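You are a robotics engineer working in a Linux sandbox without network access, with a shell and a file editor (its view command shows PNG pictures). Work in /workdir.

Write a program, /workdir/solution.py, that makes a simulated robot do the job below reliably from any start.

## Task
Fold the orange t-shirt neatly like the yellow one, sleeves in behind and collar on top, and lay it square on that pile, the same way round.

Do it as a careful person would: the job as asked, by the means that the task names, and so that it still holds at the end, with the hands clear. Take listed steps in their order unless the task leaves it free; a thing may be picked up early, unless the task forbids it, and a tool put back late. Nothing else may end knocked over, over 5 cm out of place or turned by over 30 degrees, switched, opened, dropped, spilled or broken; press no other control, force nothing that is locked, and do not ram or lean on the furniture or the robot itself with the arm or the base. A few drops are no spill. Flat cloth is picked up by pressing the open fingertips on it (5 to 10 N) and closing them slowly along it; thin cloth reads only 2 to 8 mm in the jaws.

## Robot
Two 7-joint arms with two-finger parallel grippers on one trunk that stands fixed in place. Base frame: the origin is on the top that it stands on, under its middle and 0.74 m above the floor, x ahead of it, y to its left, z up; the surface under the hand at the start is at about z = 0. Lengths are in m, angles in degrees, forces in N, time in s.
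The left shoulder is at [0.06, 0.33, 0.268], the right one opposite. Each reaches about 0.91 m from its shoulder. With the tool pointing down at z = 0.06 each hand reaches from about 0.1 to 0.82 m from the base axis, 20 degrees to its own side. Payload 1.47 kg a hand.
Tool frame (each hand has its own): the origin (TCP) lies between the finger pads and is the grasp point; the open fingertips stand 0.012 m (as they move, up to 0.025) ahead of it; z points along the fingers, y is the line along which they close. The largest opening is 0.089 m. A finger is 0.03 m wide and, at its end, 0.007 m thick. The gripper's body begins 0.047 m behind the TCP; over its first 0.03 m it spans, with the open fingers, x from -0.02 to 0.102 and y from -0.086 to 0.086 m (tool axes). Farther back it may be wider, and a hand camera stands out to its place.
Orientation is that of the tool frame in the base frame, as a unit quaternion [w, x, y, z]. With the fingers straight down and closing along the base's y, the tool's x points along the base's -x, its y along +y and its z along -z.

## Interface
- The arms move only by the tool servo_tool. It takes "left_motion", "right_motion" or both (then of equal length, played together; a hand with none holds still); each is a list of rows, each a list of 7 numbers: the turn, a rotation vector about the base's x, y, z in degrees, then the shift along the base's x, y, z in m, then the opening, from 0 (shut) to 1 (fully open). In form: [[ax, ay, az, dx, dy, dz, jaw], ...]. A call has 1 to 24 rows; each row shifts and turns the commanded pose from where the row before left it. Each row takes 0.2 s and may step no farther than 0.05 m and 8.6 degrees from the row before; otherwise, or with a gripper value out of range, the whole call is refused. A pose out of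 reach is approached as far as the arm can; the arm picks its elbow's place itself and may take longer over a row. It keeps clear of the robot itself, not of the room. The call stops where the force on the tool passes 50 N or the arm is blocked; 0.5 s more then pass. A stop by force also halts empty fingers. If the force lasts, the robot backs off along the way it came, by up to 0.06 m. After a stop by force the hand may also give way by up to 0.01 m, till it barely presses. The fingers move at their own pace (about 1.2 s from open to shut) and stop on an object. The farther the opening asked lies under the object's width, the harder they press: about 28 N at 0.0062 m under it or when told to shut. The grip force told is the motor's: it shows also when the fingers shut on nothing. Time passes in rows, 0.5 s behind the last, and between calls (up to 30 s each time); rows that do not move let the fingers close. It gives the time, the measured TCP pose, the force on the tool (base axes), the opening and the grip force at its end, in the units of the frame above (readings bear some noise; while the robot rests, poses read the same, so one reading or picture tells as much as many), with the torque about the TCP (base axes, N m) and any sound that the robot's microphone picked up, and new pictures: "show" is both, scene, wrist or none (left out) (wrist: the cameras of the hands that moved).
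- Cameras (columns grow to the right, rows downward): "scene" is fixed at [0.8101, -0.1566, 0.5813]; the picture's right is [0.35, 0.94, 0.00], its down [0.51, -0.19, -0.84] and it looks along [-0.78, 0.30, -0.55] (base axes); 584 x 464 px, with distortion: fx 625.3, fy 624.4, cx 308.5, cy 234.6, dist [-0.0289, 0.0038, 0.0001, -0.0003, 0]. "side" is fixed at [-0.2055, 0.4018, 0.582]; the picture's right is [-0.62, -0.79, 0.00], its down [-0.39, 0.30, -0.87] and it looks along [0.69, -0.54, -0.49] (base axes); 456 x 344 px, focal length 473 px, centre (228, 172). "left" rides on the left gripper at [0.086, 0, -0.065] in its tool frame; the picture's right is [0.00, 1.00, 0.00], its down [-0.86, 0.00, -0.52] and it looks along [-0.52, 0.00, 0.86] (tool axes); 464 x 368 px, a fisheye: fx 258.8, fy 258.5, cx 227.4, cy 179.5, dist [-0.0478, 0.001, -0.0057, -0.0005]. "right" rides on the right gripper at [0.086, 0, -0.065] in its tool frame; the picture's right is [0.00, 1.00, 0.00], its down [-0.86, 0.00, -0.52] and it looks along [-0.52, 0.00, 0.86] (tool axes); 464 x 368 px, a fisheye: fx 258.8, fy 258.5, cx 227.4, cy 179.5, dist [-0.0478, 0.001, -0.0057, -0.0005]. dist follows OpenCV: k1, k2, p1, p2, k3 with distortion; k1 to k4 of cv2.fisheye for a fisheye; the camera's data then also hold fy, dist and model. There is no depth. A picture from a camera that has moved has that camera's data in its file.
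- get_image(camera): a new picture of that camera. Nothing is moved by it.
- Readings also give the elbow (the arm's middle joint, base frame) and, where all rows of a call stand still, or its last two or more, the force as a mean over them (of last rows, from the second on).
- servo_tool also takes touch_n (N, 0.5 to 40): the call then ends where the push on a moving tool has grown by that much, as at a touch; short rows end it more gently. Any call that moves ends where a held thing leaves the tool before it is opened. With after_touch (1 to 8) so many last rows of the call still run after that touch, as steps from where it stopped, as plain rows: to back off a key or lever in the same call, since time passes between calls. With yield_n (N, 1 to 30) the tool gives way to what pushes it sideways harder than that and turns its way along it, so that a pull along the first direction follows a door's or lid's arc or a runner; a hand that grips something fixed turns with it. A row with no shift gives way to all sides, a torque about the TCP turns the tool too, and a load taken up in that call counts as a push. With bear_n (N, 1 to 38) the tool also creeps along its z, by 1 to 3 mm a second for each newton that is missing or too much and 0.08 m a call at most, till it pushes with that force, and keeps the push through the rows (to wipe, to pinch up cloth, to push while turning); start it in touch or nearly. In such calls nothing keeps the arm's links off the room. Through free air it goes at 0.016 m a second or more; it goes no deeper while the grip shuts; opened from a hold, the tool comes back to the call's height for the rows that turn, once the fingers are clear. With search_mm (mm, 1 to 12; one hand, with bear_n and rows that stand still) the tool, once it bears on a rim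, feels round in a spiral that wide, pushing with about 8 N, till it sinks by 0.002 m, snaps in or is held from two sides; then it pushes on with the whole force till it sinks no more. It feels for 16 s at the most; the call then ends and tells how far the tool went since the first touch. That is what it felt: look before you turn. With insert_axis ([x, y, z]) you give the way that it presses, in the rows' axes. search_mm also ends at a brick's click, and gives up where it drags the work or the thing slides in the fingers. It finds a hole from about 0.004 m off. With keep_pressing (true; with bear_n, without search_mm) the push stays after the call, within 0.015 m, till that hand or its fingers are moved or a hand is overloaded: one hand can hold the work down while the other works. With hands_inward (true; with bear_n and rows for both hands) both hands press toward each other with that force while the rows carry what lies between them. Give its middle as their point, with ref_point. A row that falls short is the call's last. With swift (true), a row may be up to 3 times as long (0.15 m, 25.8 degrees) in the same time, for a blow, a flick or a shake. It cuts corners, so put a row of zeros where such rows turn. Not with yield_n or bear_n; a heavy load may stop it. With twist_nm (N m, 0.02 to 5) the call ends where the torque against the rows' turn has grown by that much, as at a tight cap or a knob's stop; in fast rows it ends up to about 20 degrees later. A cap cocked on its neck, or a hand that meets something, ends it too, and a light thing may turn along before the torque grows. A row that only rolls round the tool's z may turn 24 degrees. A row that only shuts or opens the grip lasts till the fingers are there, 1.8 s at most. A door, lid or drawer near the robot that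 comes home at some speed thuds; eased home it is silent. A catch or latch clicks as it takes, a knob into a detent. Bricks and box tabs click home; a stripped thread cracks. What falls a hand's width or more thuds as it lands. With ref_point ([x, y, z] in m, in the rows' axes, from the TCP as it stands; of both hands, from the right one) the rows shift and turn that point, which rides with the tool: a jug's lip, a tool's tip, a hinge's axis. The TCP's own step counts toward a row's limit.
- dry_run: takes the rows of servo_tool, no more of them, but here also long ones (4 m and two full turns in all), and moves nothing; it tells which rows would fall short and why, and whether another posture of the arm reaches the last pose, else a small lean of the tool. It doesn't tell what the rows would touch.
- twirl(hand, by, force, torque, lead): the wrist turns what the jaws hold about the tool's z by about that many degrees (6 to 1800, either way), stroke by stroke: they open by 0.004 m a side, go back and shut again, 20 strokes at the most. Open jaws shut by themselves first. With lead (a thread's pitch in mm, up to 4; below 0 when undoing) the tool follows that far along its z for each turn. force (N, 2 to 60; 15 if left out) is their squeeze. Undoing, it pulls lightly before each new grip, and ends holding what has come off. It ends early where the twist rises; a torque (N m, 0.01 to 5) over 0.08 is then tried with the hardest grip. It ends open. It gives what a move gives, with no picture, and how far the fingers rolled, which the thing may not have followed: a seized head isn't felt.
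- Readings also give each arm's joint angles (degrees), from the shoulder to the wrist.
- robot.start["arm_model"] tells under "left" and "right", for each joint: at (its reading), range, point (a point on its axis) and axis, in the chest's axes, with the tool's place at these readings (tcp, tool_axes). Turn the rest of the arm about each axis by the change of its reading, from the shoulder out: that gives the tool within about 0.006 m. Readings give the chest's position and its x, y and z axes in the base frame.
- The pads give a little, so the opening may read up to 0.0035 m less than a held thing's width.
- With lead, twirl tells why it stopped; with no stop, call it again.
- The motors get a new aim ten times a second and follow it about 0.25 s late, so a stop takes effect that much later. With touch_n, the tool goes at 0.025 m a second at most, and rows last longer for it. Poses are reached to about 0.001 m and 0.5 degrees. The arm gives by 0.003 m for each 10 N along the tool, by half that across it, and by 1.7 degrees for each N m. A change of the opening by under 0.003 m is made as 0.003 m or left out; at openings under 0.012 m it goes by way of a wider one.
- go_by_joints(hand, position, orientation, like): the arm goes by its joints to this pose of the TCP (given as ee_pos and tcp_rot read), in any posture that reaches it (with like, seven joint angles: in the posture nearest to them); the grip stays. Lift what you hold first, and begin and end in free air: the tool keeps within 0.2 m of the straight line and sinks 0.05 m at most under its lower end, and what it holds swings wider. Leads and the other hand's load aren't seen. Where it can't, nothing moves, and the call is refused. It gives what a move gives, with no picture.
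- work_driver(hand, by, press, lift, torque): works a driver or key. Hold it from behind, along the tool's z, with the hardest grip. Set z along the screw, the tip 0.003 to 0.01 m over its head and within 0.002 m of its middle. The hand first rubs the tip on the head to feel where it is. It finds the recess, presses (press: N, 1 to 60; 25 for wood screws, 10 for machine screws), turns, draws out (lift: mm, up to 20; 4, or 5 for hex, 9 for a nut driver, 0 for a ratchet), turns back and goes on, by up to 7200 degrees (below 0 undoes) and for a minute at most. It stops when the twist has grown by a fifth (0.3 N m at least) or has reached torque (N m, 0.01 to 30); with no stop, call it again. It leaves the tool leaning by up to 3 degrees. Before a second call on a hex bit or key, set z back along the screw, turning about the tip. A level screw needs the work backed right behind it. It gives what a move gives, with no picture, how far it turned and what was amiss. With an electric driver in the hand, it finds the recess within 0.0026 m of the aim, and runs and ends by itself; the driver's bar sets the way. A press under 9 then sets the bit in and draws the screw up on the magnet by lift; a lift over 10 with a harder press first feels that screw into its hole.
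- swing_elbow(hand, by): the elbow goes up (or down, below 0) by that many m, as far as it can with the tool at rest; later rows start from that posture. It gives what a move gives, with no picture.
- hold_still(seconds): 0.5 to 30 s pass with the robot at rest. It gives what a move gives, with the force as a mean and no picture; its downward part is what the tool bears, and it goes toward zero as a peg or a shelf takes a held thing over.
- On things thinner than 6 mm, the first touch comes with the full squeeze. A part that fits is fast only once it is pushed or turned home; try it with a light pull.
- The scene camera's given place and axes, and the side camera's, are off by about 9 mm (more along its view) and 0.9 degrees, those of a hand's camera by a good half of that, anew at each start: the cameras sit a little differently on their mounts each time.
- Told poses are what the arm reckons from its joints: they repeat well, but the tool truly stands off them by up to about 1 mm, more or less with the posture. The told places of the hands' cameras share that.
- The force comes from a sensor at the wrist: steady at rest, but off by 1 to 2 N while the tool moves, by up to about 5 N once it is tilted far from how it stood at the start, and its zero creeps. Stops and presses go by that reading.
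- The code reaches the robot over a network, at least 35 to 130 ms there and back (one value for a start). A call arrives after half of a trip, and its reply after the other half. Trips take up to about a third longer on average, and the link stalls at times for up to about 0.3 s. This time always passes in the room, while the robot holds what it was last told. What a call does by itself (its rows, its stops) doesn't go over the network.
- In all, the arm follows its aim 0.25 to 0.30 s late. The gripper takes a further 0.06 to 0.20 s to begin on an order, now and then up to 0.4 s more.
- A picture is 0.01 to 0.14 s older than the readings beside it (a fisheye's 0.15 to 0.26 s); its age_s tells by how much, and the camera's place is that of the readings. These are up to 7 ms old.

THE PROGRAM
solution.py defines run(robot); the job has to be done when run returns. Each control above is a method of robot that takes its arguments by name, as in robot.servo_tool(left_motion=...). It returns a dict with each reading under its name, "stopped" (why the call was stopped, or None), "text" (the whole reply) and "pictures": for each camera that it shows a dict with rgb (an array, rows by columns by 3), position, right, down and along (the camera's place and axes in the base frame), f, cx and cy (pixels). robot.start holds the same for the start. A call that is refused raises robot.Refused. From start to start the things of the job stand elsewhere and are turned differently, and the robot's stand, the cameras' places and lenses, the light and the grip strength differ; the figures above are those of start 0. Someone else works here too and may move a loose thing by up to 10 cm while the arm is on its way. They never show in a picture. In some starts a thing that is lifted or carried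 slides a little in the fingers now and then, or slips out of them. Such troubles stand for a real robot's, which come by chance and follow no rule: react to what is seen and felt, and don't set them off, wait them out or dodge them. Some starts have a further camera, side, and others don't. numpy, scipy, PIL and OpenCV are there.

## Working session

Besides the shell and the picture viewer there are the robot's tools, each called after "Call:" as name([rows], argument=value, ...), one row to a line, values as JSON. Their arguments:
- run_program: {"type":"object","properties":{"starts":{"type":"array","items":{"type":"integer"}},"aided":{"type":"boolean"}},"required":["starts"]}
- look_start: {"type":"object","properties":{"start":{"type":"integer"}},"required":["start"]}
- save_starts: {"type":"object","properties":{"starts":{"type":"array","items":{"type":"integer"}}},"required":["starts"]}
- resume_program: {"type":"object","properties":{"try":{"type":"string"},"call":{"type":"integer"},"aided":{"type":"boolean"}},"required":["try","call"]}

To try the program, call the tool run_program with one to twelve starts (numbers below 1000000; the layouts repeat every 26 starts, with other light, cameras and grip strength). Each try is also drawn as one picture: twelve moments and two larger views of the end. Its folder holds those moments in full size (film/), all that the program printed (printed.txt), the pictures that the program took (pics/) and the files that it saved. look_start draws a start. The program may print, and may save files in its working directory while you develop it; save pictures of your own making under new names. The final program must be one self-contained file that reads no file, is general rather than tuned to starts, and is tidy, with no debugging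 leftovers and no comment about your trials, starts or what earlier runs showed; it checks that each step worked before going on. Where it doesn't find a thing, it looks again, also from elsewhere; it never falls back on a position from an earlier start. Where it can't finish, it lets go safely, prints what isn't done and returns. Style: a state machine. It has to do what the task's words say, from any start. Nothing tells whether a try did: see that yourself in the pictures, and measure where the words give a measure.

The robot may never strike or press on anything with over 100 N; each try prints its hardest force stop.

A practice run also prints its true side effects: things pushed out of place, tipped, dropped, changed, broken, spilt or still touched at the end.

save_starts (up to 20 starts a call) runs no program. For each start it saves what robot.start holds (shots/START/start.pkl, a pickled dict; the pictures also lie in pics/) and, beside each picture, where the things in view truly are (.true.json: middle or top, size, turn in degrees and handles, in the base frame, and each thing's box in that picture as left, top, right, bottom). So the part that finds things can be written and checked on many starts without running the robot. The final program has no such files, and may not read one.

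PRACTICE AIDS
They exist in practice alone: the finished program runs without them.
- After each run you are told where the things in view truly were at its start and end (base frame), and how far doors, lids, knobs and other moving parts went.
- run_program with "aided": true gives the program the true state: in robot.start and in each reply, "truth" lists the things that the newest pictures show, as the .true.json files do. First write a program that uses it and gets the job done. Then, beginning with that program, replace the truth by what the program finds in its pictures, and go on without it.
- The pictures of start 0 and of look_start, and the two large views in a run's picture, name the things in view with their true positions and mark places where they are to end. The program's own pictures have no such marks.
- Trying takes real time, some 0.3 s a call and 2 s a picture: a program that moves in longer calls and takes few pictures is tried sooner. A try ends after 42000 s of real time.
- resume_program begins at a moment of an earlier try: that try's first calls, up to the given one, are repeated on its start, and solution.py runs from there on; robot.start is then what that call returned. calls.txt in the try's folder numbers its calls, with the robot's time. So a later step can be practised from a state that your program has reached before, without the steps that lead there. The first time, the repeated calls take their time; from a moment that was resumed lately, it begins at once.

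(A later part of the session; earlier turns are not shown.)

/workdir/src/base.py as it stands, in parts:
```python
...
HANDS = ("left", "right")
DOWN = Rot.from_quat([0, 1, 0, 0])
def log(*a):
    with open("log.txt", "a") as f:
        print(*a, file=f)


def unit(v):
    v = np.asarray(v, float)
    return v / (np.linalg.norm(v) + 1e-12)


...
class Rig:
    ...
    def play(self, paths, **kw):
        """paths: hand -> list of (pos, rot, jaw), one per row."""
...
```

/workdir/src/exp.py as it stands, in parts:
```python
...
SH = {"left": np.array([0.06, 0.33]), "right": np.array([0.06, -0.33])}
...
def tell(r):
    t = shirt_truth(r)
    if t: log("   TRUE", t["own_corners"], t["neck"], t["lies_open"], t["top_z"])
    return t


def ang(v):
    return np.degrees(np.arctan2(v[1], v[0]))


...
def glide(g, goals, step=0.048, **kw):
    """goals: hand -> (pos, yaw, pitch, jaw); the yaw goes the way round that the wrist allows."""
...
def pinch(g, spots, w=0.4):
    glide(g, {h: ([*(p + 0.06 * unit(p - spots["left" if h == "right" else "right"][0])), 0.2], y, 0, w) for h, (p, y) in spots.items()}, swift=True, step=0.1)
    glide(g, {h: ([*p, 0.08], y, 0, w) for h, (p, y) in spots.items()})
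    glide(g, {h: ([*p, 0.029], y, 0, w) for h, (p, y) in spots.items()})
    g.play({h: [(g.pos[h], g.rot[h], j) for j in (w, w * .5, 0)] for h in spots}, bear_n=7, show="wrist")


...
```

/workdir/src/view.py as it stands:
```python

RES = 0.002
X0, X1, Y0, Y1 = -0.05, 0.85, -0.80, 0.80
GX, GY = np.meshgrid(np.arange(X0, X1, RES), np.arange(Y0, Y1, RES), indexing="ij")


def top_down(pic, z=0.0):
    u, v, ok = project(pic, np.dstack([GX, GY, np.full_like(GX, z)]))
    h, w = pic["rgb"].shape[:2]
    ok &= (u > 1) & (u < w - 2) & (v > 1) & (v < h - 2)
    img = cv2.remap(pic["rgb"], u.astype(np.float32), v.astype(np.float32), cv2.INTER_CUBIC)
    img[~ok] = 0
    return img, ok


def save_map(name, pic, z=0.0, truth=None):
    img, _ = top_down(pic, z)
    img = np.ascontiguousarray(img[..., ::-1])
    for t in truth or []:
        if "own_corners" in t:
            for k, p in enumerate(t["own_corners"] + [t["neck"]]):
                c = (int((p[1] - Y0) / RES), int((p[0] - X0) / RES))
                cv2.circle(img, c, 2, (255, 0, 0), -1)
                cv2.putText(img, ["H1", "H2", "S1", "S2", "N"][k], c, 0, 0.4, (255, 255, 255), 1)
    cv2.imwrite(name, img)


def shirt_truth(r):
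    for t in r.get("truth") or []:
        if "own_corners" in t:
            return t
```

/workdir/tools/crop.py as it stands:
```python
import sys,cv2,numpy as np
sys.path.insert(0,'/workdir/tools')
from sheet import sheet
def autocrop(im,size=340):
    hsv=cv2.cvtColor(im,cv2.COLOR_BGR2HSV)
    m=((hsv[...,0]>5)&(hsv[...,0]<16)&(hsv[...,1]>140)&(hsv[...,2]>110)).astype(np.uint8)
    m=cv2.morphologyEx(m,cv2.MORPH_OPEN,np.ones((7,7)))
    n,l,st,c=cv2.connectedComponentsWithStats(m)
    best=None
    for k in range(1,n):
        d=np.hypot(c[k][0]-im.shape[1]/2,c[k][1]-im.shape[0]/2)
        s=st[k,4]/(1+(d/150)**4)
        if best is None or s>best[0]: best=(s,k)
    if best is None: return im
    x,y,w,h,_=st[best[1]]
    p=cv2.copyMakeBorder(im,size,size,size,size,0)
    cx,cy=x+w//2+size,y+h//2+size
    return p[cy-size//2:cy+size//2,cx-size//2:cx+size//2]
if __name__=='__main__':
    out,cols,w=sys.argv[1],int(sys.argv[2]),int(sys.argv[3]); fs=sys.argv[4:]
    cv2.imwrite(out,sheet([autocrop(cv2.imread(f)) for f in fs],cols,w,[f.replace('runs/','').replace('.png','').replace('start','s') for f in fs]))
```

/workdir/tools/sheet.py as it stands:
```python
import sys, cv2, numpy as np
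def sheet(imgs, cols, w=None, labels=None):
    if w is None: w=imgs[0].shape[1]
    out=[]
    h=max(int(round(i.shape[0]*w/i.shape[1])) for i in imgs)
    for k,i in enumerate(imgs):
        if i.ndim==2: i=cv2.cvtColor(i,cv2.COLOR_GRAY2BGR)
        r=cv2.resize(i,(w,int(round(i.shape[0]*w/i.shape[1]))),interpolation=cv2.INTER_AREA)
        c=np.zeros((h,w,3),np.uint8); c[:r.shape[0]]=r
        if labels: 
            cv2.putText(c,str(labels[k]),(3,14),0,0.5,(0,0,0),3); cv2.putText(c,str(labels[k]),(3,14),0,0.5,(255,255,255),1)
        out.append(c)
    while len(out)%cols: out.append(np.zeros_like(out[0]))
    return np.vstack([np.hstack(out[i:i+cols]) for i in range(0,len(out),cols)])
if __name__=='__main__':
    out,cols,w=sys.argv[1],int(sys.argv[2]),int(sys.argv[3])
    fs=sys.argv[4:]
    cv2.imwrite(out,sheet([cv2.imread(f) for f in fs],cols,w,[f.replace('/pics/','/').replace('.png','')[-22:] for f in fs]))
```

View /workdir/view/layouts.png

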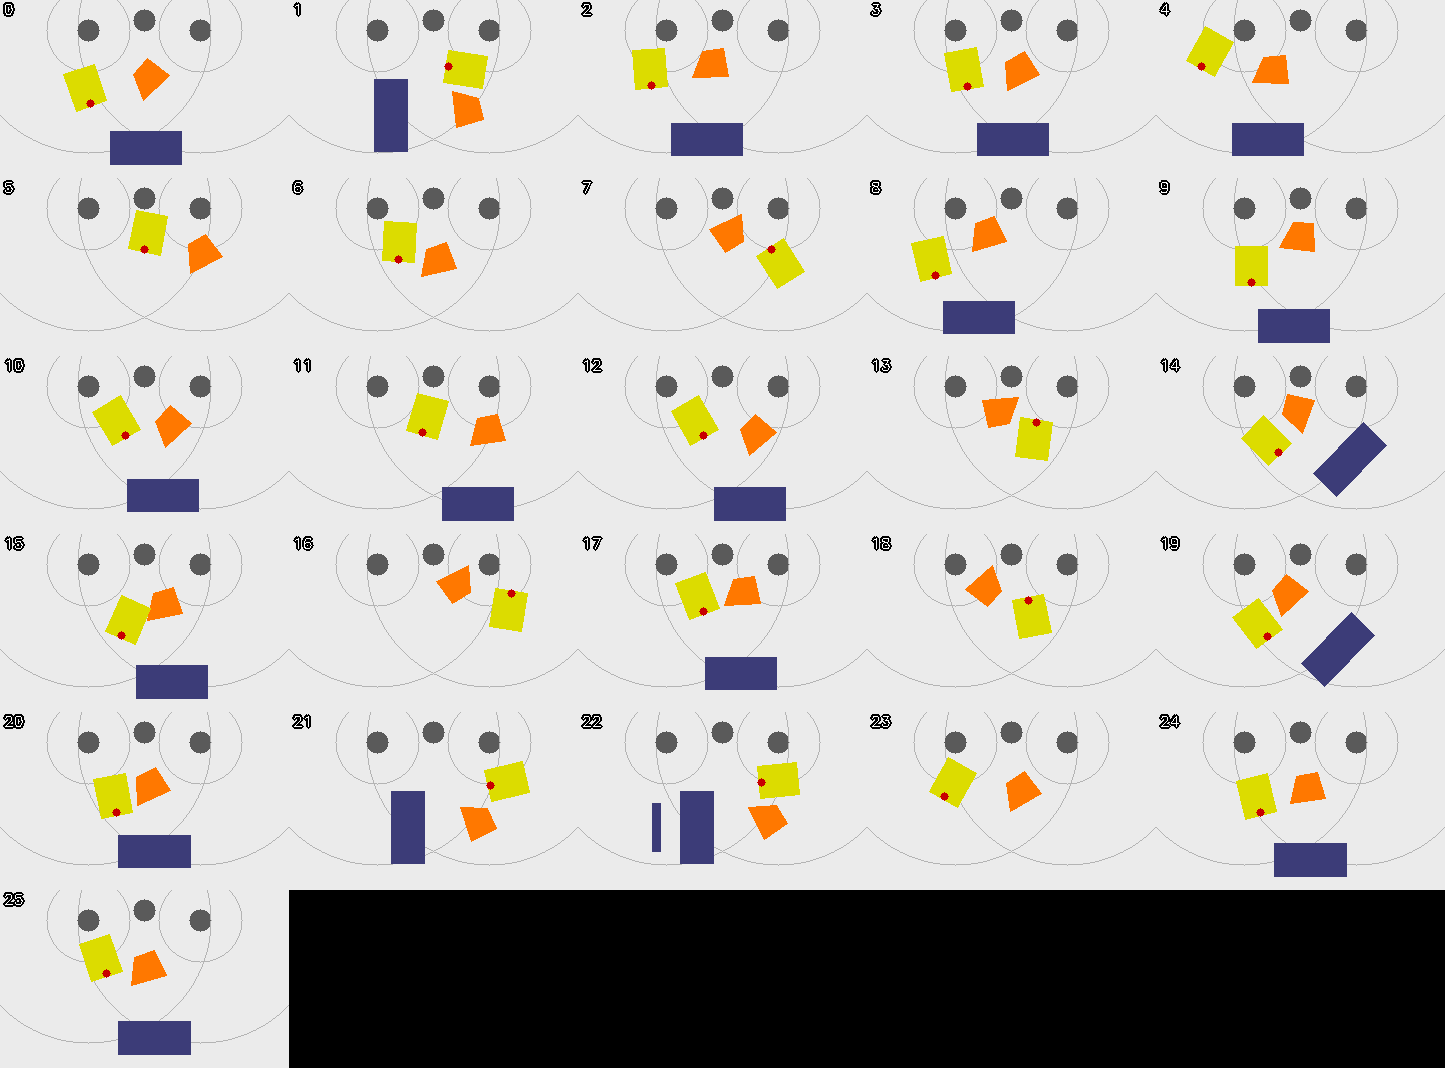

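```bash
cd /workdir && sed '/^def run(robot)/,$d' src/exp.py > src/explib.py && cat >> src/explib.py <<'EOF'

def park(g, h):
    s = 1 if h == "left" else -1
    glide(g, {h: ([0.3, s * 0.42, 0.36], 180, 0, 0.4)}, swift=True, step=0.1)


def look1(g, name, c, h="left", z=0.45):
    o = "right" if h == "left" else "left"
    for k in HANDS:
        if g.pos[k][2] < 0.2:
            glide(g, {k: ([*g.pos[k][:2], 0.25], (g.rot[k] * DOWN.inv()).as_euler("ZYX", degrees=True)[0], 0, 0.4)}, swift=True, step=0.1)
    park(g, o)
    d = unit(np.array(c) - SH[h])
    r = glide(g, {h: ([*(np.array(c) - 0.07 * d), z], ang(d) + 180, 18, 1)}, show="wrist", swift=True, step=0.1)
    t = tell(r)
    save_map(name + ".png", r["pictures"][h], 0.008)
    return t


def frame(t):
    H1, H2 = [np.array(p[:2]) for p in t["own_corners"][:2]]
    O = (H1 + H2) / 2
    u = unit(np.array(t["neck"][:2]) - O)
    v = np.array([-u[1], u[0]])
    if v[1] < 0: v = -v
    return O, u, v


def arc(g, plan, top, zend=0.036, n=14, w=0.35, on=0.02):
    """plan: hand -> (target xy, yaw)."""
    paths = {}
    for h, (q, yaw) in plan.items():
        p = g.pos[h].copy()
        paths[h] = [(np.array([*(p[:2] + (q - p[:2]) * (1 - np.cos(a)) / 2), p[2] + (zend - p[2]) * a / np.pi + top * np.sin(a)]), g.rot[h], 0) for a in np.linspace(0, np.pi, n + 1)[1:]]
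        paths[h] += [(paths[h][-1][0], g.rot[h], j) for j in (0, w)]
        d = unit(q - p[:2])
        paths[h] += [(paths[h][-1][0] + np.array([*(d * on * k / 3), 0.02 * k]), g.rot[h], w) for k in (1, 2, 3)]
    return g.play(paths, show="wrist")


def pinch1(g, h, p, yaw, w=0.4, z=0.029):
    o = "right" if h == "left" else "left"
    park(g, o)
    glide(g, {h: ([*p, 0.14], yaw, 0, w)}, swift=True, step=0.1)
    glide(g, {h: ([*p, z], yaw, 0, w)})
    g.play({h: [(g.pos[h], g.rot[h], j) for j in (w, w * .5, 0)]}, bear_n=7, show="wrist")
EOF
cat > src/e2.py <<'EOF'

def run(robot):
    g = Rig(robot)
    t = shirt_truth(robot.start)
    O, u, v = frame(t)
    P = lambda a, b: O + a * v + b * u
    spread_to = 0
    pinch(g, {"left": (P(.125, .352), 180 + 90), "right": (P(-.125, .352), 90)})
    both = lambda x, z, d, j=0, **k: glide(g, {"left": ([x, d, z], 270, 0, j), "right": ([x, -d, z], 90, 0, j)}, **k)
    both(0.3, 0.2, 0.125)
    both(0.45, 0.42, 0.125)
    both(0.53, 0.40, 0.127, show="scene")
    both(0.17, 0.04, 0.127, show="scene")
    both(0.168, 0.04, 0.127, 0.35)
    both(0.16, 0.1, 0.127, 0.35)
    t = look1(g, "f0", (0.33, 0.0))
EOF
cat src/base.py src/view.py src/explib.py src/e2.py > solution.py
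```

```text
(no output)
```

Call:
resume_program(try="007_start4", call=39, aided=true)

```text
start 4: the program ran to its end; ended at 118 s after 14 calls; force stops 0; side effects: none; picture: runs/008_start4/film.png
truly, at the start (base frame, m): orange t-shirt middle [0.302, -0.162, 0.026], its own corners (two of the hem, then the upper outer ends) [[0.317, -0.174, 0.001], [0.304, -0.108, 0.001], [0.296, -0.067, 0.005], [0.34, -0.253, 0.001]], the middle of its top edge [0.341, -0.053, 0.001], 24% lying open; folded yellow t-shirt middle [0.183, -0.533, 0.031], turned -120.0 degrees; wringer leaflet middle [0.701, -0.19, 0.133], turned 90.0 degrees; folded white t-shirt middle [0.192, -0.53, 0.01], turned -123.0 degrees
truly, at the end (base frame, m): orange t-shirt middle [0.309, -0.01, 0.005], its own corners (two of the hem, then the upper outer ends) [[0.537, 0.14, 0.004], [0.521, -0.158, 0.005], [0.238, -0.209, 0.007], [0.23, 0.177, 0.001]], the middle of its top edge [0.115, -0.004, 0.002], 90% lying open; folded yellow t-shirt middle [0.183, -0.533, 0.031], turned -120.0 degrees; folded white t-shirt middle [0.192, -0.53, 0.01], turned -123.0 degrees
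```

```bash
cd /workdir && cat runs/008_start4/log.txt | cut -c1-220; tail -3 runs/008_start4/calls.txt; python tools/crop.py view/a.png 1 680 runs/008_start4/f0.png
```

```text
t=86.1 real 1.1 None ('left', [0.2459, 0.1879, 0.1998], [0.4, 0.1, 0.0], 0.0355) ('right', [0.2676, -0.1815, 0.2004], [0.1, -0.1, 0.0], 0.0353)
t=88.1 real 1.0 None ('left', [0.2497, 0.128, 0.0806], [-0.1, 0.2, 0.0], 0.0355) ('right', [0.2636, -0.1212, 0.0802], [-0.1, -0.3, 0.1], 0.0353)
t=89.1 real 2.2 None ('left', [0.2498, 0.1278, 0.0292], [0.0, 0.2, 0.2], 0.0355) ('right', [0.2643, -0.1226, 0.029], [0.0, -0.3, 0.0], 0.0353)
t=99.9 real 92.7 None ('left', [0.2513, 0.1262, 0.0269], [1.5, 0.7, 7.1], 0.0048) ('right', [0.266, -0.1206, 0.0272], [-0.1, 0.3, 5.1], 0.0036)
t=101.5 real 13.4 None ('left', [0.2987, 0.1264, 0.1983], [0.4, 0.0, -0.3], 0.0029) ('right', [0.2983, -0.1261, 0.1973], [0.0, 0.2, -0.2], 0.0036)
t=103.4 real 14.7 None ('left', [0.4502, 0.1254, 0.4195], [0.3, 0.0, -0.4], 0.0029) ('right', [0.4505, -0.1247, 0.4205], [0.0, -0.1, -0.6], 0.0036)
t=105.2 real 13.7 None ('left', [0.5293, 0.1269, 0.4002], [0.1, -0.1, -0.1], 0.0029) ('right', [0.5291, -0.1275, 0.4002], [0.0, 0.2, -0.4], 0.0036)
t=108.8 real 28.5 None ('left', [0.1706, 0.1265, 0.0402], [0.1, -0.1, 0.0], 0.0029) ('right', [0.1726, -0.1271, 0.0402], [0.0, -0.1, 0.0], 0.0036)
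t=110.9 real 13.0 None ('left', [0.1678, 0.1268, 0.0399], [0.2, 0.2, 0.1], 0.0307) ('right', [0.1668, -0.1276, 0.0401], [0.1, -0.1, 0.0], 0.0307)
t=111.9 real 5.4 None ('left', [0.1597, 0.1265, 0.1003], [0.4, 0.2, 0.4], 0.0307) ('right', [0.16, -0.127, 0.1008], [0.1, 0.1, 0.2], 0.0307)
t=112.9 real 0.7 None ('left', [0.1596, 0.1267, 0.2503], [0.2, 0.0, 0.5], 0.036)
t=113.9 real 0.7 None ('right', [0.1594, -0.1277, 0.2496], [0.2, 0.0, 0.0], 0.0355)
t=115.3 real 0.9 None ('right', [0.3004, -0.4198, 0.36], [0.3, 0.1, -0.2], 0.0355)
t=118.1 real 2.6 None ('left', [0.2853, 0.0556, 0.4491], [0.3, 0.4, -0.1], 0.0888)
   TRUE [[0.537, 0.14, 0.004], [0.521, -0.158, 0.005], [0.238, -0.209, 0.007], [0.23, 0.177, 0.001]] [0.115, -0.004, 0.002] 0.9 0.026
51 113.9 s servo_tool
52 115.3 s servo_tool
53 118.1 s servo_tool
```

View /workdir/view/a.png

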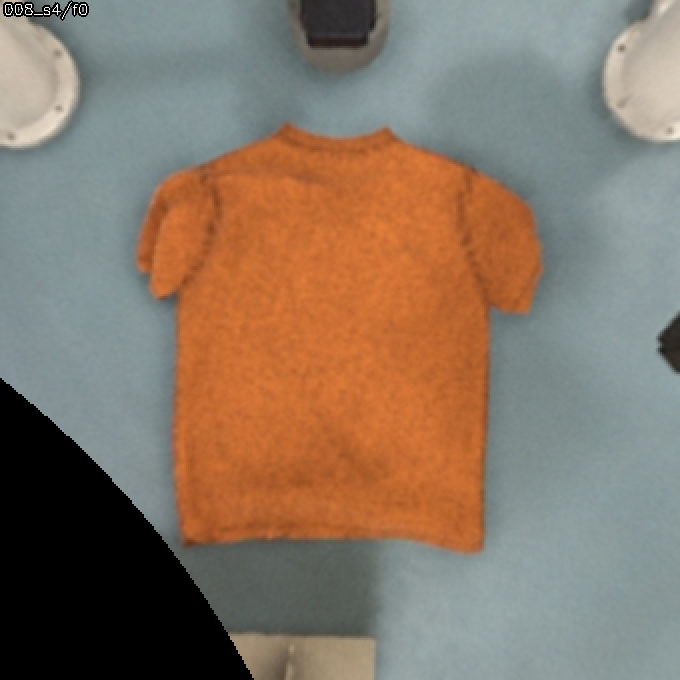

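```bash
cd /workdir && cat > src/e2.py <<'EOF'

def run(robot):
    g = Rig(robot)
    t = shirt_truth(robot.start)
    O, u, v = frame(t)
    P = lambda a, b: O + a * v + b * u
    F = 0.092
    for k, (h, a, b, yaw, top) in enumerate([("right", .185, .30, 180, .08), ("left", .138, .02, 180, .04), ("left", -.138, .02, 0, .04), ("left", -.175, .31, 180, .08)]):
        pinch1(g, h, P(a, b), yaw)
        arc(g, {h: (P(np.sign(a) * 2 * F - a, b), yaw)}, top)
        look1(g, "f%d" % k, (0.33, 0.0), h)
EOF
cat src/base.py src/view.py src/explib.py src/e2.py > solution.py
```

```text
(no output)
```

Call:
resume_program(try="008_start4", call=53, aided=true)

```text
start 4: the program ran to its end; ended at 197 s after 32 calls; force stops 0; side effects: none; picture: runs/009_start4/film.png
truly, at the start (base frame, m): orange t-shirt middle [0.302, -0.162, 0.026], its own corners (two of the hem, then the upper outer ends) [[0.317, -0.174, 0.001], [0.304, -0.108, 0.001], [0.296, -0.067, 0.005], [0.34, -0.253, 0.001]], the middle of its top edge [0.341, -0.053, 0.001], 24% lying open; folded yellow t-shirt middle [0.183, -0.533, 0.031], turned -120.0 degrees; wringer leaflet middle [0.701, -0.19, 0.133], turned 90.0 degrees; folded white t-shirt middle [0.192, -0.53, 0.01], turned -123.0 degrees
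truly, at the end (base frame, m): orange t-shirt middle [0.311, -0.003, 0.009], its own corners (two of the hem, then the upper outer ends) [[0.501, 0.052, 0.016], [0.513, -0.054, 0.009], [0.232, -0.037, 0.01], [0.228, 0.016, 0.009]], the middle of its top edge [0.114, 0.015, 0.002], 51% lying open; folded yellow t-shirt middle [0.183, -0.533, 0.031], turned -120.0 degrees; folded white t-shirt middle [0.192, -0.53, 0.01], turned -123.0 degrees
```

```bash
cd /workdir && python tools/crop.py view/a.png 4 380 runs/009_start4/f?.png; grep -n "real [0-9][0-9]" runs/009_start4/log.txt | cut -c1-150
```

```text
4:t=129.8 real 58.8 None ('right', [0.2323, 0.181, 0.0282], [0.2, -0.7, 6.5], 0.0048)
5:t=134.7 real 33.7 None ('right', [0.2278, -0.0279, 0.0918], [0.2, 0.3, -0.3], 0.0307)
13:t=145.9 real 18.0 None ('left', [0.5113, 0.1274, 0.0267], [-1.1, -1.6, 8.1], 0.0017)
14:t=151.0 real 25.0 None ('left', [0.5081, 0.0189, 0.0925], [0.2, 0.3, 0.1], 0.0305)
22:t=168.2 real 57.2 None ('left', [0.5082, -0.1485, 0.0269], [0.3, 1.0, 6.9], 0.0031)
23:t=173.2 real 39.7 None ('left', [0.5062, -0.0331, 0.0914], [0.4, -0.1, -0.1], 0.0312)
31:t=189.0 real 64.1 None ('left', [0.2177, -0.1822, 0.0269], [0.0, 1.7, 7.3], 0.0048)
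32:t=193.8 real 41.2 None ('left', [0.2172, 0.0076, 0.0917], [0.0, 0.2, 0.0], 0.0317)
```

View /workdir/view/a.png

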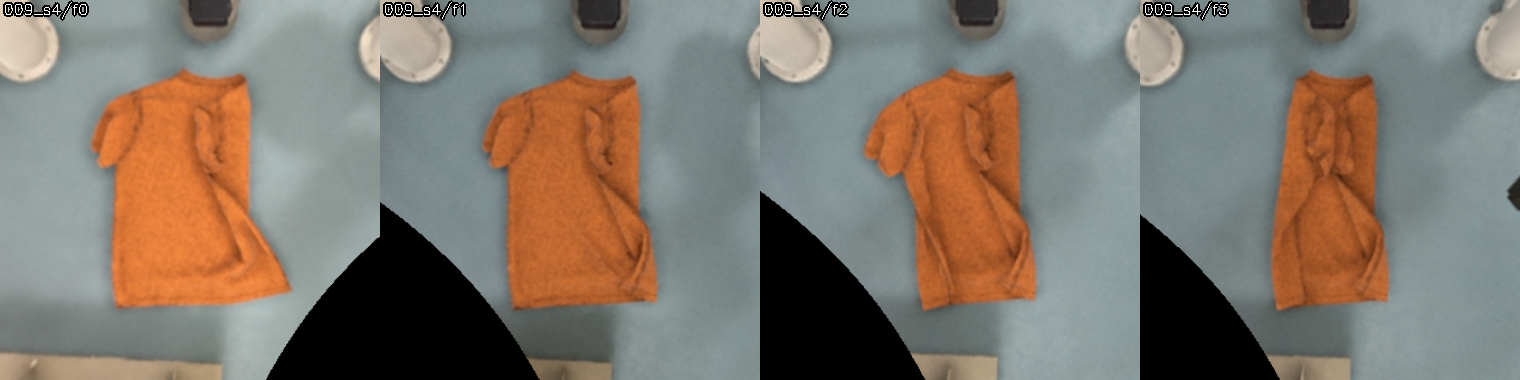

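```bash
cd /workdir && tail -2 runs/009_start4/calls.txt && cat > src/e2.py <<'EOF'

def run(robot):
    g = Rig(robot)
    t = shirt_truth(robot.start)
    N = np.array(t["neck"][:2])
    O = np.array([0.528, -0.003])
    u = unit(N - O); v = np.array([-u[1], u[0]])
    P = lambda a, b: O + a * v + b * u
    h = "right"
    pinch1(g, h, P(0, .375), 180 + 90)
    arc(g, {h: (P(0, 0.0), 0)}, 0.15, zend=0.05, n=20)
    look1(g, "f0", (0.42, 0.0), h)
EOF
cat src/base.py src/view.py src/explib.py src/e2.py > solution.py
```

```text
84 195.6 s servo_tool
85 196.9 s servo_tool
```

Call:
resume_program(try="009_start4", call=85, aided=true)

```text
start 4: the program ran to its end; ended at 218 s after 9 calls; force stops 0; side effects: none; picture: runs/010_start4/film.png
truly, at the start (base frame, m): orange t-shirt middle [0.302, -0.162, 0.026], its own corners (two of the hem, then the upper outer ends) [[0.317, -0.174, 0.001], [0.304, -0.108, 0.001], [0.296, -0.067, 0.005], [0.34, -0.253, 0.001]], the middle of its top edge [0.341, -0.053, 0.001], 24% lying open; folded yellow t-shirt middle [0.183, -0.533, 0.031], turned -120.0 degrees; wringer leaflet middle [0.701, -0.19, 0.133], turned 90.0 degrees; folded white t-shirt middle [0.192, -0.53, 0.01], turned -123.0 degrees
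truly, at the end (base frame, m): orange t-shirt middle [0.404, -0.02, 0.019], its own corners (two of the hem, then the upper outer ends) [[0.5, 0.052, 0.015], [0.506, -0.054, 0.008], [0.327, -0.057, 0.026], [0.454, -0.013, 0.005]], the middle of its top edge [0.46, -0.087, 0.014], 30% lying open
```

```bash
cd /workdir && cut -c1-150 runs/010_start4/log.txt; ls runs/010_start4/film
```

```text
t=198.3 real 1.2 None ('left', [0.299, 0.4199, 0.3599], [0.0, 0.3, 0.3], 0.0353)
t=200.1 real 1.5 None ('right', [0.153, 0.0129, 0.1399], [0.4, 0.6, 0.0], 0.0355)
t=201.3 real 4.0 None ('right', [0.1533, 0.0132, 0.0304], [-0.8, -0.4, 3.2], 0.0353)
t=207.7 real 61.3 None ('right', [0.1548, 0.0144, 0.0297], [1.3, -0.3, 6.0], 0.0024)
t=213.5 real 38.8 None ('right', [0.5401, -0.0048, 0.0874], [0.1, -0.3, 0.0], 0.0317)
t=214.3 real 5.2 None ('right', [0.5466, -0.0051, 0.1075], [0.0, 0.0, 0.2], 0.0317)
t=215.3 real 0.9 None ('right', [0.546, -0.0045, 0.2488], [-0.4, 0.4, -0.7], 0.0353)
t=216.1 real 0.5 None ('left', [0.3, 0.42, 0.3602], [0.2, -0.1, 0.2], 0.0353)
t=217.5 real 1.5 None ('right', [0.3693, -0.0481, 0.4496], [0.1, 0.0, -0.1], 0.0883)
   TRUE [[0.5, 0.052, 0.015], [0.506, -0.054, 0.008], [0.327, -0.057, 0.026], [0.454, -0.013, 0.005]] [0.46, -0.087, 0.014] 0.3 0.076
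00_115s.png
01_122s.png
02_130s.png
03_138s.png
04_146s.png
05_154s.png
06_168s.png
07_179s.png
08_189s.png
09_200s.png
10_214s.png
11_218s.png
```

View /workdir/runs/010_start4/film.png

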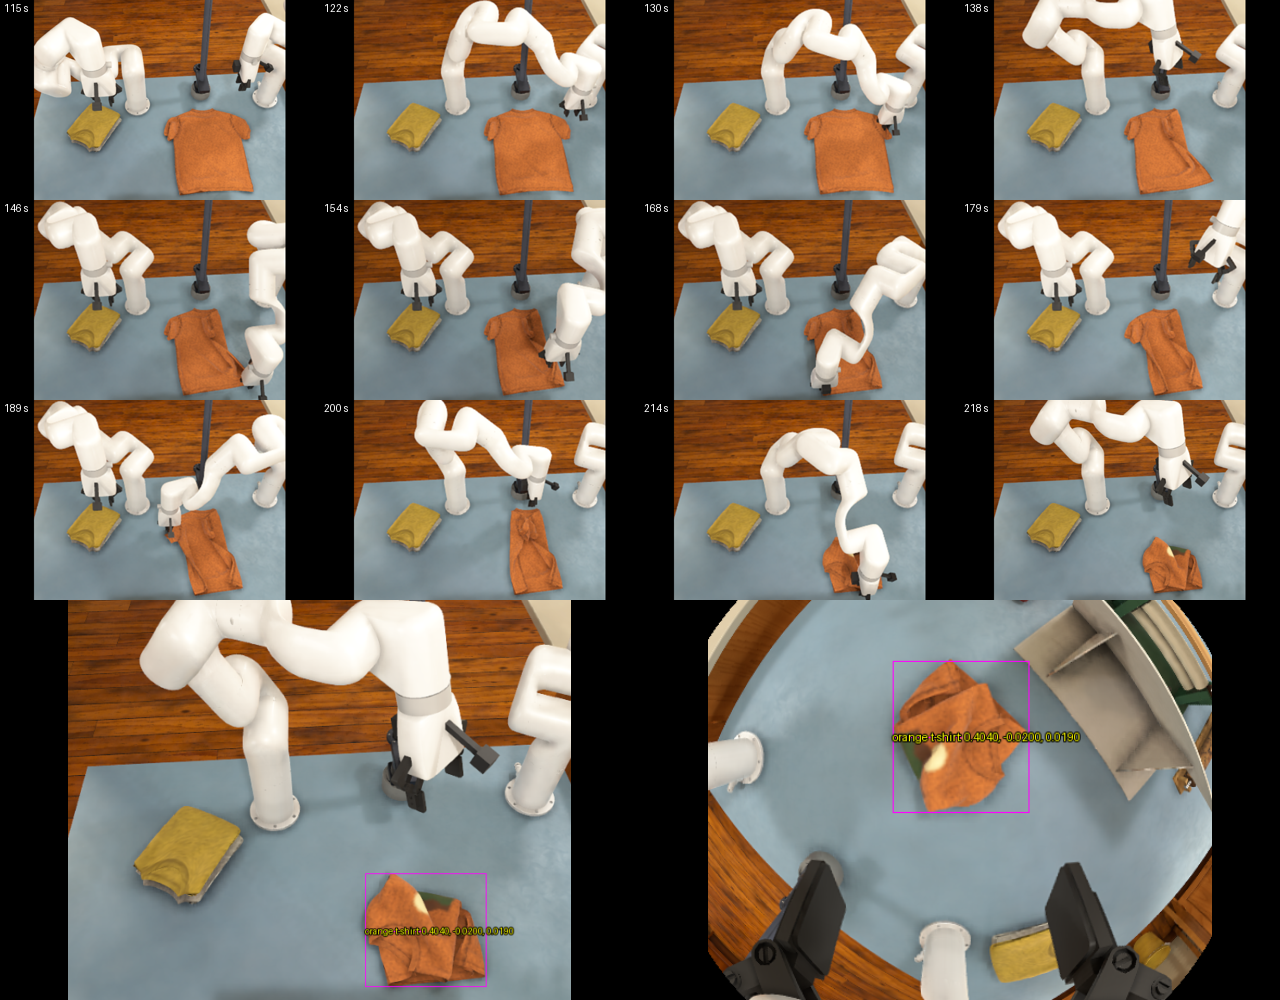

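```bash
cd /workdir && ls runs/010_start4/pics/*.png; python tools/sheet.py view/a.png 3 464 $(ls runs/010_start4/pics/*right.png | tail -4 | head -3)
```

```text
runs/010_start4/pics/113_left.png
runs/010_start4/pics/118_right.png
runs/010_start4/pics/119_right.png
runs/010_start4/pics/121_right.png
runs/010_start4/pics/124_right.png
```

View /workdir/view/a.png

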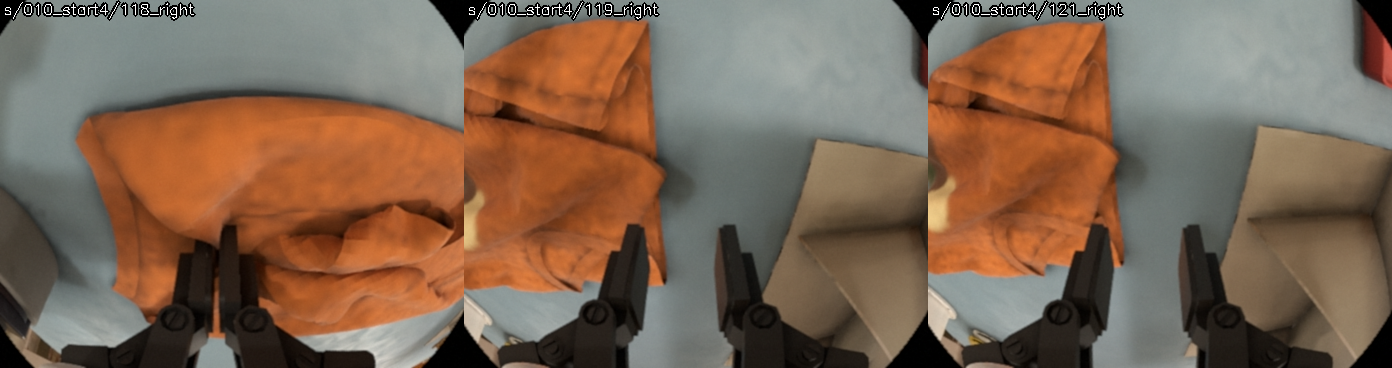

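```bash
cd /workdir && cat > src/e2.py <<'EOF'

def run(robot):
    g = Rig(robot)
    t = shirt_truth(robot.start)
    N = np.array(t["neck"][:2])
    O = np.array([0.528, -0.003])
    u = unit(N - O); v = -np.array([-u[1], u[0]])
    P = lambda a, b: O + a * v + b * u
    pinch(g, {"left": (P(.092, .025), 180), "right": (P(-.092, .025), 180)})
    arc(g, {"left": (P(.088, .36), 0), "right": (P(-.088, .36), 0)}, 0.14, zend=0.05, n=18, on=0.0)
    look1(g, "f0", (0.25, 0.0), "right")
    pinch(g, {"left": (P(.088, .215), 180), "right": (P(-.088, .215), 180)})
    both = lambda x, z, d=0.088, j=0, **k: glide(g, {"left": ([x, d, z], 180, 0, j), "right": ([x, -d, z], 180, 0, j)}, step=0.03, **k)
    both(0.27, 0.2, show="scene")
    both(0.3, 0.28, show="both")
    both(0.47, 0.26, show="scene")
    both(0.36, 0.15, show="scene")
    both(0.23, 0.045, show="scene")
    both(0.23, 0.045, 0.088, 0.35)
    both(0.23, 0.1, 0.095, 0.35)
    look1(g, "f1", (0.33, 0.0), "right")
EOF
cat src/base.py src/view.py src/explib.py src/e2.py > solution.py
```

```text
(no output)
```

Call:
resume_program(try="009_start4", call=85, aided=true)

```text
start 4: the program ran to its end; ended at 242 s after 24 calls; force stops 0; side effects: none; picture: runs/011_start4/film.png
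truly, at the start (base frame, m): orange t-shirt middle [0.302, -0.162, 0.026], its own corners (two of the hem, then the upper outer ends) [[0.317, -0.174, 0.001], [0.304, -0.108, 0.001], [0.296, -0.067, 0.005], [0.34, -0.253, 0.001]], the middle of its top edge [0.341, -0.053, 0.001], 24% lying open; folded yellow t-shirt middle [0.183, -0.533, 0.031], turned -120.0 degrees; wringer leaflet middle [0.701, -0.19, 0.133], turned 90.0 degrees; folded white t-shirt middle [0.192, -0.53, 0.01], turned -123.0 degrees
truly, at the end (base frame, m): orange t-shirt middle [0.219, -0.003, 0.014], its own corners (two of the hem, then the upper outer ends) [[0.171, 0.077, 0.042], [0.17, -0.034, 0.031], [0.228, -0.044, 0.009], [0.229, 0.009, 0.009]], the middle of its top edge [0.116, 0.019, 0.002], 26% lying open
```

```bash
cd /workdir && R=runs/011_start4; grep "real [0-9][0-9]\|TRUE" $R/log.txt | cut -c1-190; python tools/crop.py view/b.png 2 400 $R/f?.png;  python tools/sheet.py view/a.png 4 380 $R/pics/*scene.png $(ls $R/pics/*right.png | tail -1) view/b.png
```

```text
t=205.9 real 33.7 None ('left', [0.5082, 0.0883, 0.0278], [-1.1, -1.7, 6.9], 0.0024) ('right', [0.5006, -0.0929, 0.0291], [0.7, -1.0, 6.3], 0.0031)
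t=211.7 real 53.0 None ('left', [0.1704, 0.1028, 0.106], [-0.1, 0.3, 0.2], 0.0317) ('right', [0.1633, -0.0764, 0.107], [0.0, 0.1, -0.1], 0.0312)
   TRUE [[0.164, 0.076, 0.042], [0.169, -0.032, 0.031], [0.23, -0.037, 0.009], [0.227, 0.016, 0.009]] [0.113, 0.016, 0.002] 0.26 0.049
t=223.4 real 22.8 None ('left', [0.317, 0.0942, 0.0241], [-4.1, 3.2, 12.2], 0.0) ('right', [0.309, -0.0805, 0.0262], [-0.2, -0.9, 6.3], 0.0)
t=226.2 real 10.9 None ('left', [0.2705, 0.0879, 0.1961], [0.2, -0.1, 0.0], 0.0) ('right', [0.2696, -0.0898, 0.1968], [0.0, 0.1, 0.0], 0.0)
t=236.0 real 11.1 None ('left', [0.2305, 0.0877, 0.0451], [0.0, -0.1, 0.3], 0.0307) ('right', [0.2293, -0.0877, 0.0451], [0.2, 0.1, 0.0], 0.0307)
   TRUE [[0.171, 0.077, 0.042], [0.17, -0.034, 0.031], [0.228, -0.044, 0.009], [0.229, 0.009, 0.009]] [0.116, 0.019, 0.002] 0.26 0.046
```

View /workdir/view/a.png

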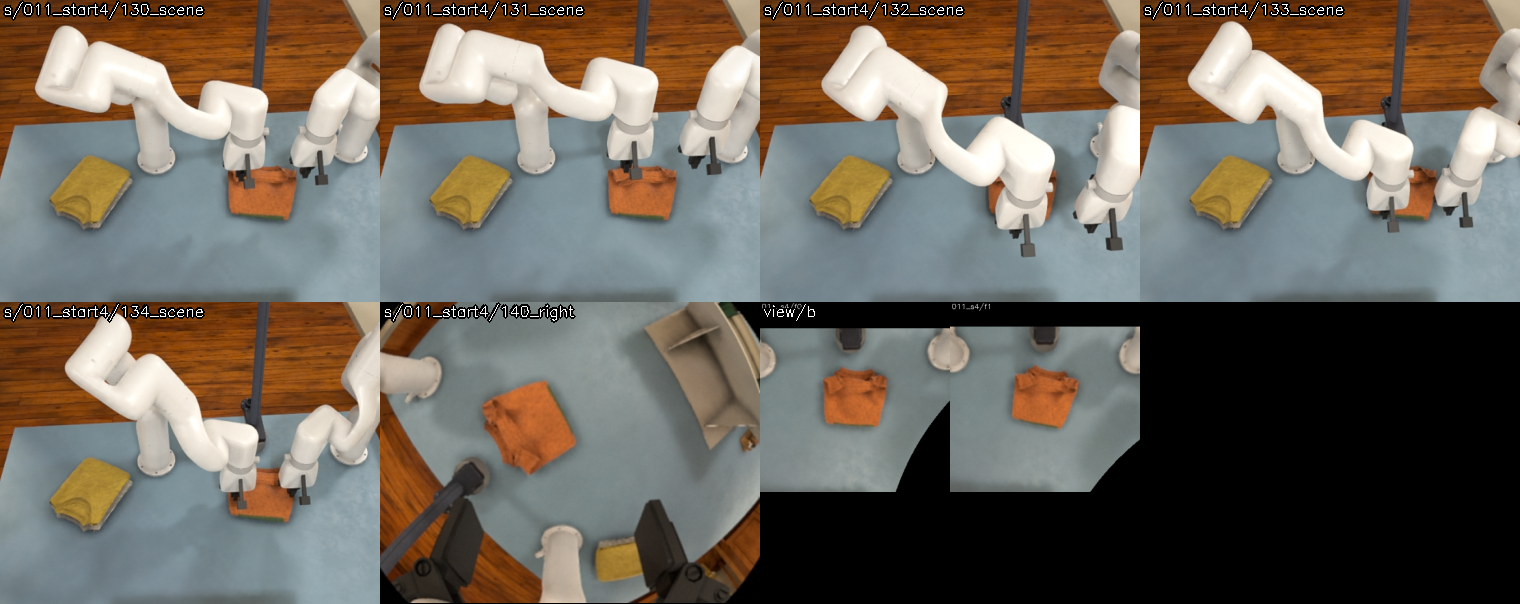

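```bash
cd /workdir && R=runs/011_start4; ls $R/pics/*t.png | tr '\n' ' '; python tools/sheet.py view/a.png 4 390 $(ls $R/pics/*t.png | head -12 | tail -11 | head -8)
```

```text
runs/011_start4/pics/114_left.png runs/011_start4/pics/118_left.png runs/011_start4/pics/118_right.png runs/011_start4/pics/120_left.png runs/011_start4/pics/120_right.png runs/011_start4/pics/124_right.png runs/011_start4/pics/129_left.png runs/011_start4/pics/129_right.png runs/011_start4/pics/131_left.png runs/011_start4/pics/131_right.png runs/011_start4/pics/140_right.png 
```

View /workdir/view/a.png

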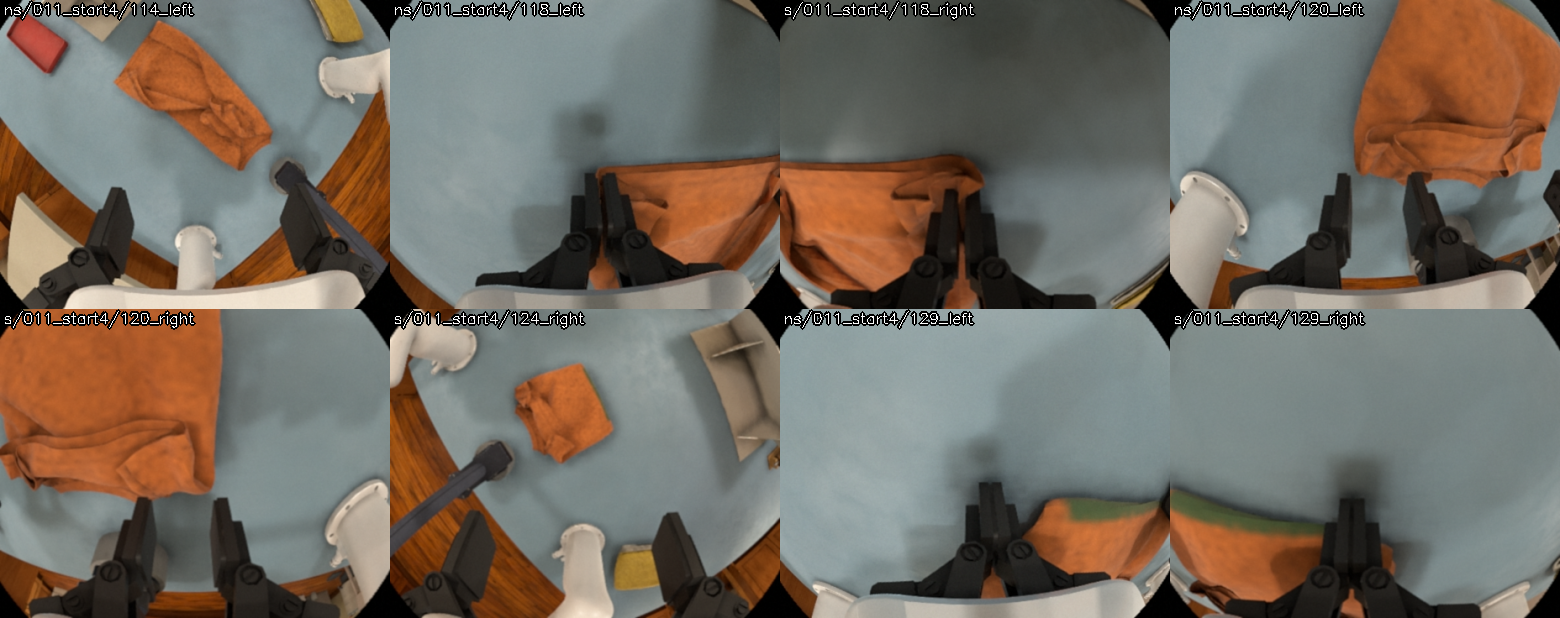

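```bash
cd /workdir && cat >> src/explib.py <<'EOF'

def blob(g, h, z=0.015):
    img, ok = top_down(g.r["pictures"][h], z)
    f = cv2.GaussianBlur(img.astype(np.float32), (0, 0), 0.8)
    m = ((f[..., 0] > 1.05 * f[..., 2] + 5) & ok & (np.abs(GY) < 0.24) & (GX > 0.09) & (GX < 0.59)).astype(np.uint8)
    m = cv2.morphologyEx(m, cv2.MORPH_OPEN, np.ones((3, 3)))
    n, l, st, c = cv2.connectedComponentsWithStats(m)
    k = 1 + np.argmax(st[1:, 4])
    return np.c_[GX[l == k], GY[l == k]]
EOF
cat > src/e2.py <<'EOF'

def run(robot):
    g = Rig(robot)
    t = shirt_truth(robot.start)
    N = np.array(t["neck"][:2])
    O = np.array([0.528, -0.003])
    u = unit(N - O); v = -np.array([-u[1], u[0]])
    P = lambda a, b: O + a * v + b * u
    h = "right"
    pinch1(g, h, P(0, .014), 270)
    arc(g, {h: (P(0, .385), 0)}, 0.14, zend=0.05, n=18, on=0.0)
    look1(g, "f0", (0.25, 0.0), h)
    B = blob(g, h)
    y = np.median(B[:, 1]); x = B[np.abs(B[:, 1] - y) < 0.03, 0].max()
    log("edge", x, y)
    pinch1(g, h, (x - 0.016, y), 270, w=0.55)
    one = lambda x, z, j=0, **k: glide(g, {h: ([x, y, z], 270, 0, j)}, step=0.03, **k)
    one(0.27, 0.2, show="scene")
    one(0.3, 0.28, show="scene")
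    one(0.47, 0.26, show="scene")
    one(0.36, 0.15, show="scene")
    one(0.23, 0.045, show="scene")
    one(0.23, 0.045, 0.35)
    one(0.22, 0.1, 0.35)
    look1(g, "f1", (0.33, 0.0), "right")
EOF
cat src/base.py src/view.py src/explib.py src/e2.py > solution.py
cat > tools/show.sh <<'EOF'
#!/bin/bash
# show.sh RUNDIR : log digest + sheet of scene pics and maps
cd /workdir; R=runs/$1
grep "real [0-9][0-9]\|TRUE\|edge" $R/log.txt | cut -c1-170
python - $R <<'PY'
import sys,glob,cv2
sys.path.insert(0,'tools')
from sheet import sheet
from crop import autocrop
R=sys.argv[1]
ims=[cv2.imread(f) for f in sorted(glob.glob(R+'/pics/*scene.png'))]
ims+=[cv2.resize(autocrop(cv2.imread(f),220),(464,464),interpolation=cv2.INTER_CUBIC) for f in sorted(glob.glob(R+'/f?.png'))]
cv2.imwrite('view/a.png',sheet([cv2.resize(i[:,-464:] if i.shape[1]>464 else i,(464,464)) for i in ims],4,350))
PY
EOF
chmod +x tools/show.sh
```

```text
(no output)
```

Call:
resume_program(try="009_start4", call=85, aided=true)

```text
start 4: the program ran to its end; ended at 237 s after 22 calls; force stops 0; side effects: none; picture: runs/012_start4/film.png
truly, at the start (base frame, m): orange t-shirt middle [0.302, -0.162, 0.026], its own corners (two of the hem, then the upper outer ends) [[0.317, -0.174, 0.001], [0.304, -0.108, 0.001], [0.296, -0.067, 0.005], [0.34, -0.253, 0.001]], the middle of its top edge [0.341, -0.053, 0.001], 24% lying open; folded yellow t-shirt middle [0.183, -0.533, 0.031], turned -120.0 degrees; wringer leaflet middle [0.701, -0.19, 0.133], turned 90.0 degrees; folded white t-shirt middle [0.192, -0.53, 0.01], turned -123.0 degrees
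truly, at the end (base frame, m): orange t-shirt middle [0.316, 0.006, 0.017], its own corners (two of the hem, then the upper outer ends) [[0.356, 0.136, 0.002], [0.374, -0.067, 0.003], [0.441, -0.07, 0.03], [0.304, 0.013, 0.017]], the middle of its top edge [0.414, 0.002, 0.002], 31% lying open
```

```bash
cd /workdir && tools/show.sh 012_start4
```

```text
t=208.4 real 56.3 None ('right', [0.5147, -0.0009, 0.0275], [-1.0, 0.2, 6.7], 0.0043)
t=214.0 real 50.1 None ('right', [0.1428, 0.0118, 0.1059], [0.2, -0.2, -0.3], 0.0317)
   TRUE [[0.23, 0.114, 0.033], [0.149, -0.026, 0.035], [0.233, -0.037, 0.009], [0.228, 0.016, 0.009]] [0.114, 0.015, 0.002] 0.27 0.052
edge 0.33000000000000035 0.0060000000000006715
t=222.9 real 41.0 None ('right', [0.3138, 0.0077, 0.0325], [-1.0, -1.3, 7.1], 0.0067)
t=224.7 real 24.8 None ('right', [0.2695, 0.0047, 0.1968], [0.2, 0.0, -0.6], 0.006)
t=225.9 real 12.9 None ('right', [0.3007, 0.005, 0.2799], [0.1, -0.1, -0.7], 0.006)
t=227.7 real 17.6 None ('right', [0.4701, 0.0071, 0.2598], [0.0, 0.0, -0.4], 0.006)
t=229.5 real 17.6 None ('right', [0.3598, 0.0056, 0.1498], [0.0, 0.0, -0.1], 0.006)
t=231.4 real 20.5 None ('right', [0.2303, 0.0058, 0.0454], [0.4, -0.1, 0.2], 0.006)
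   TRUE [[0.356, 0.136, 0.002], [0.374, -0.067, 0.003], [0.441, -0.07, 0.03], [0.304, 0.013, 0.017]] [0.414, 0.002, 0.002] 0.31 0.05
```

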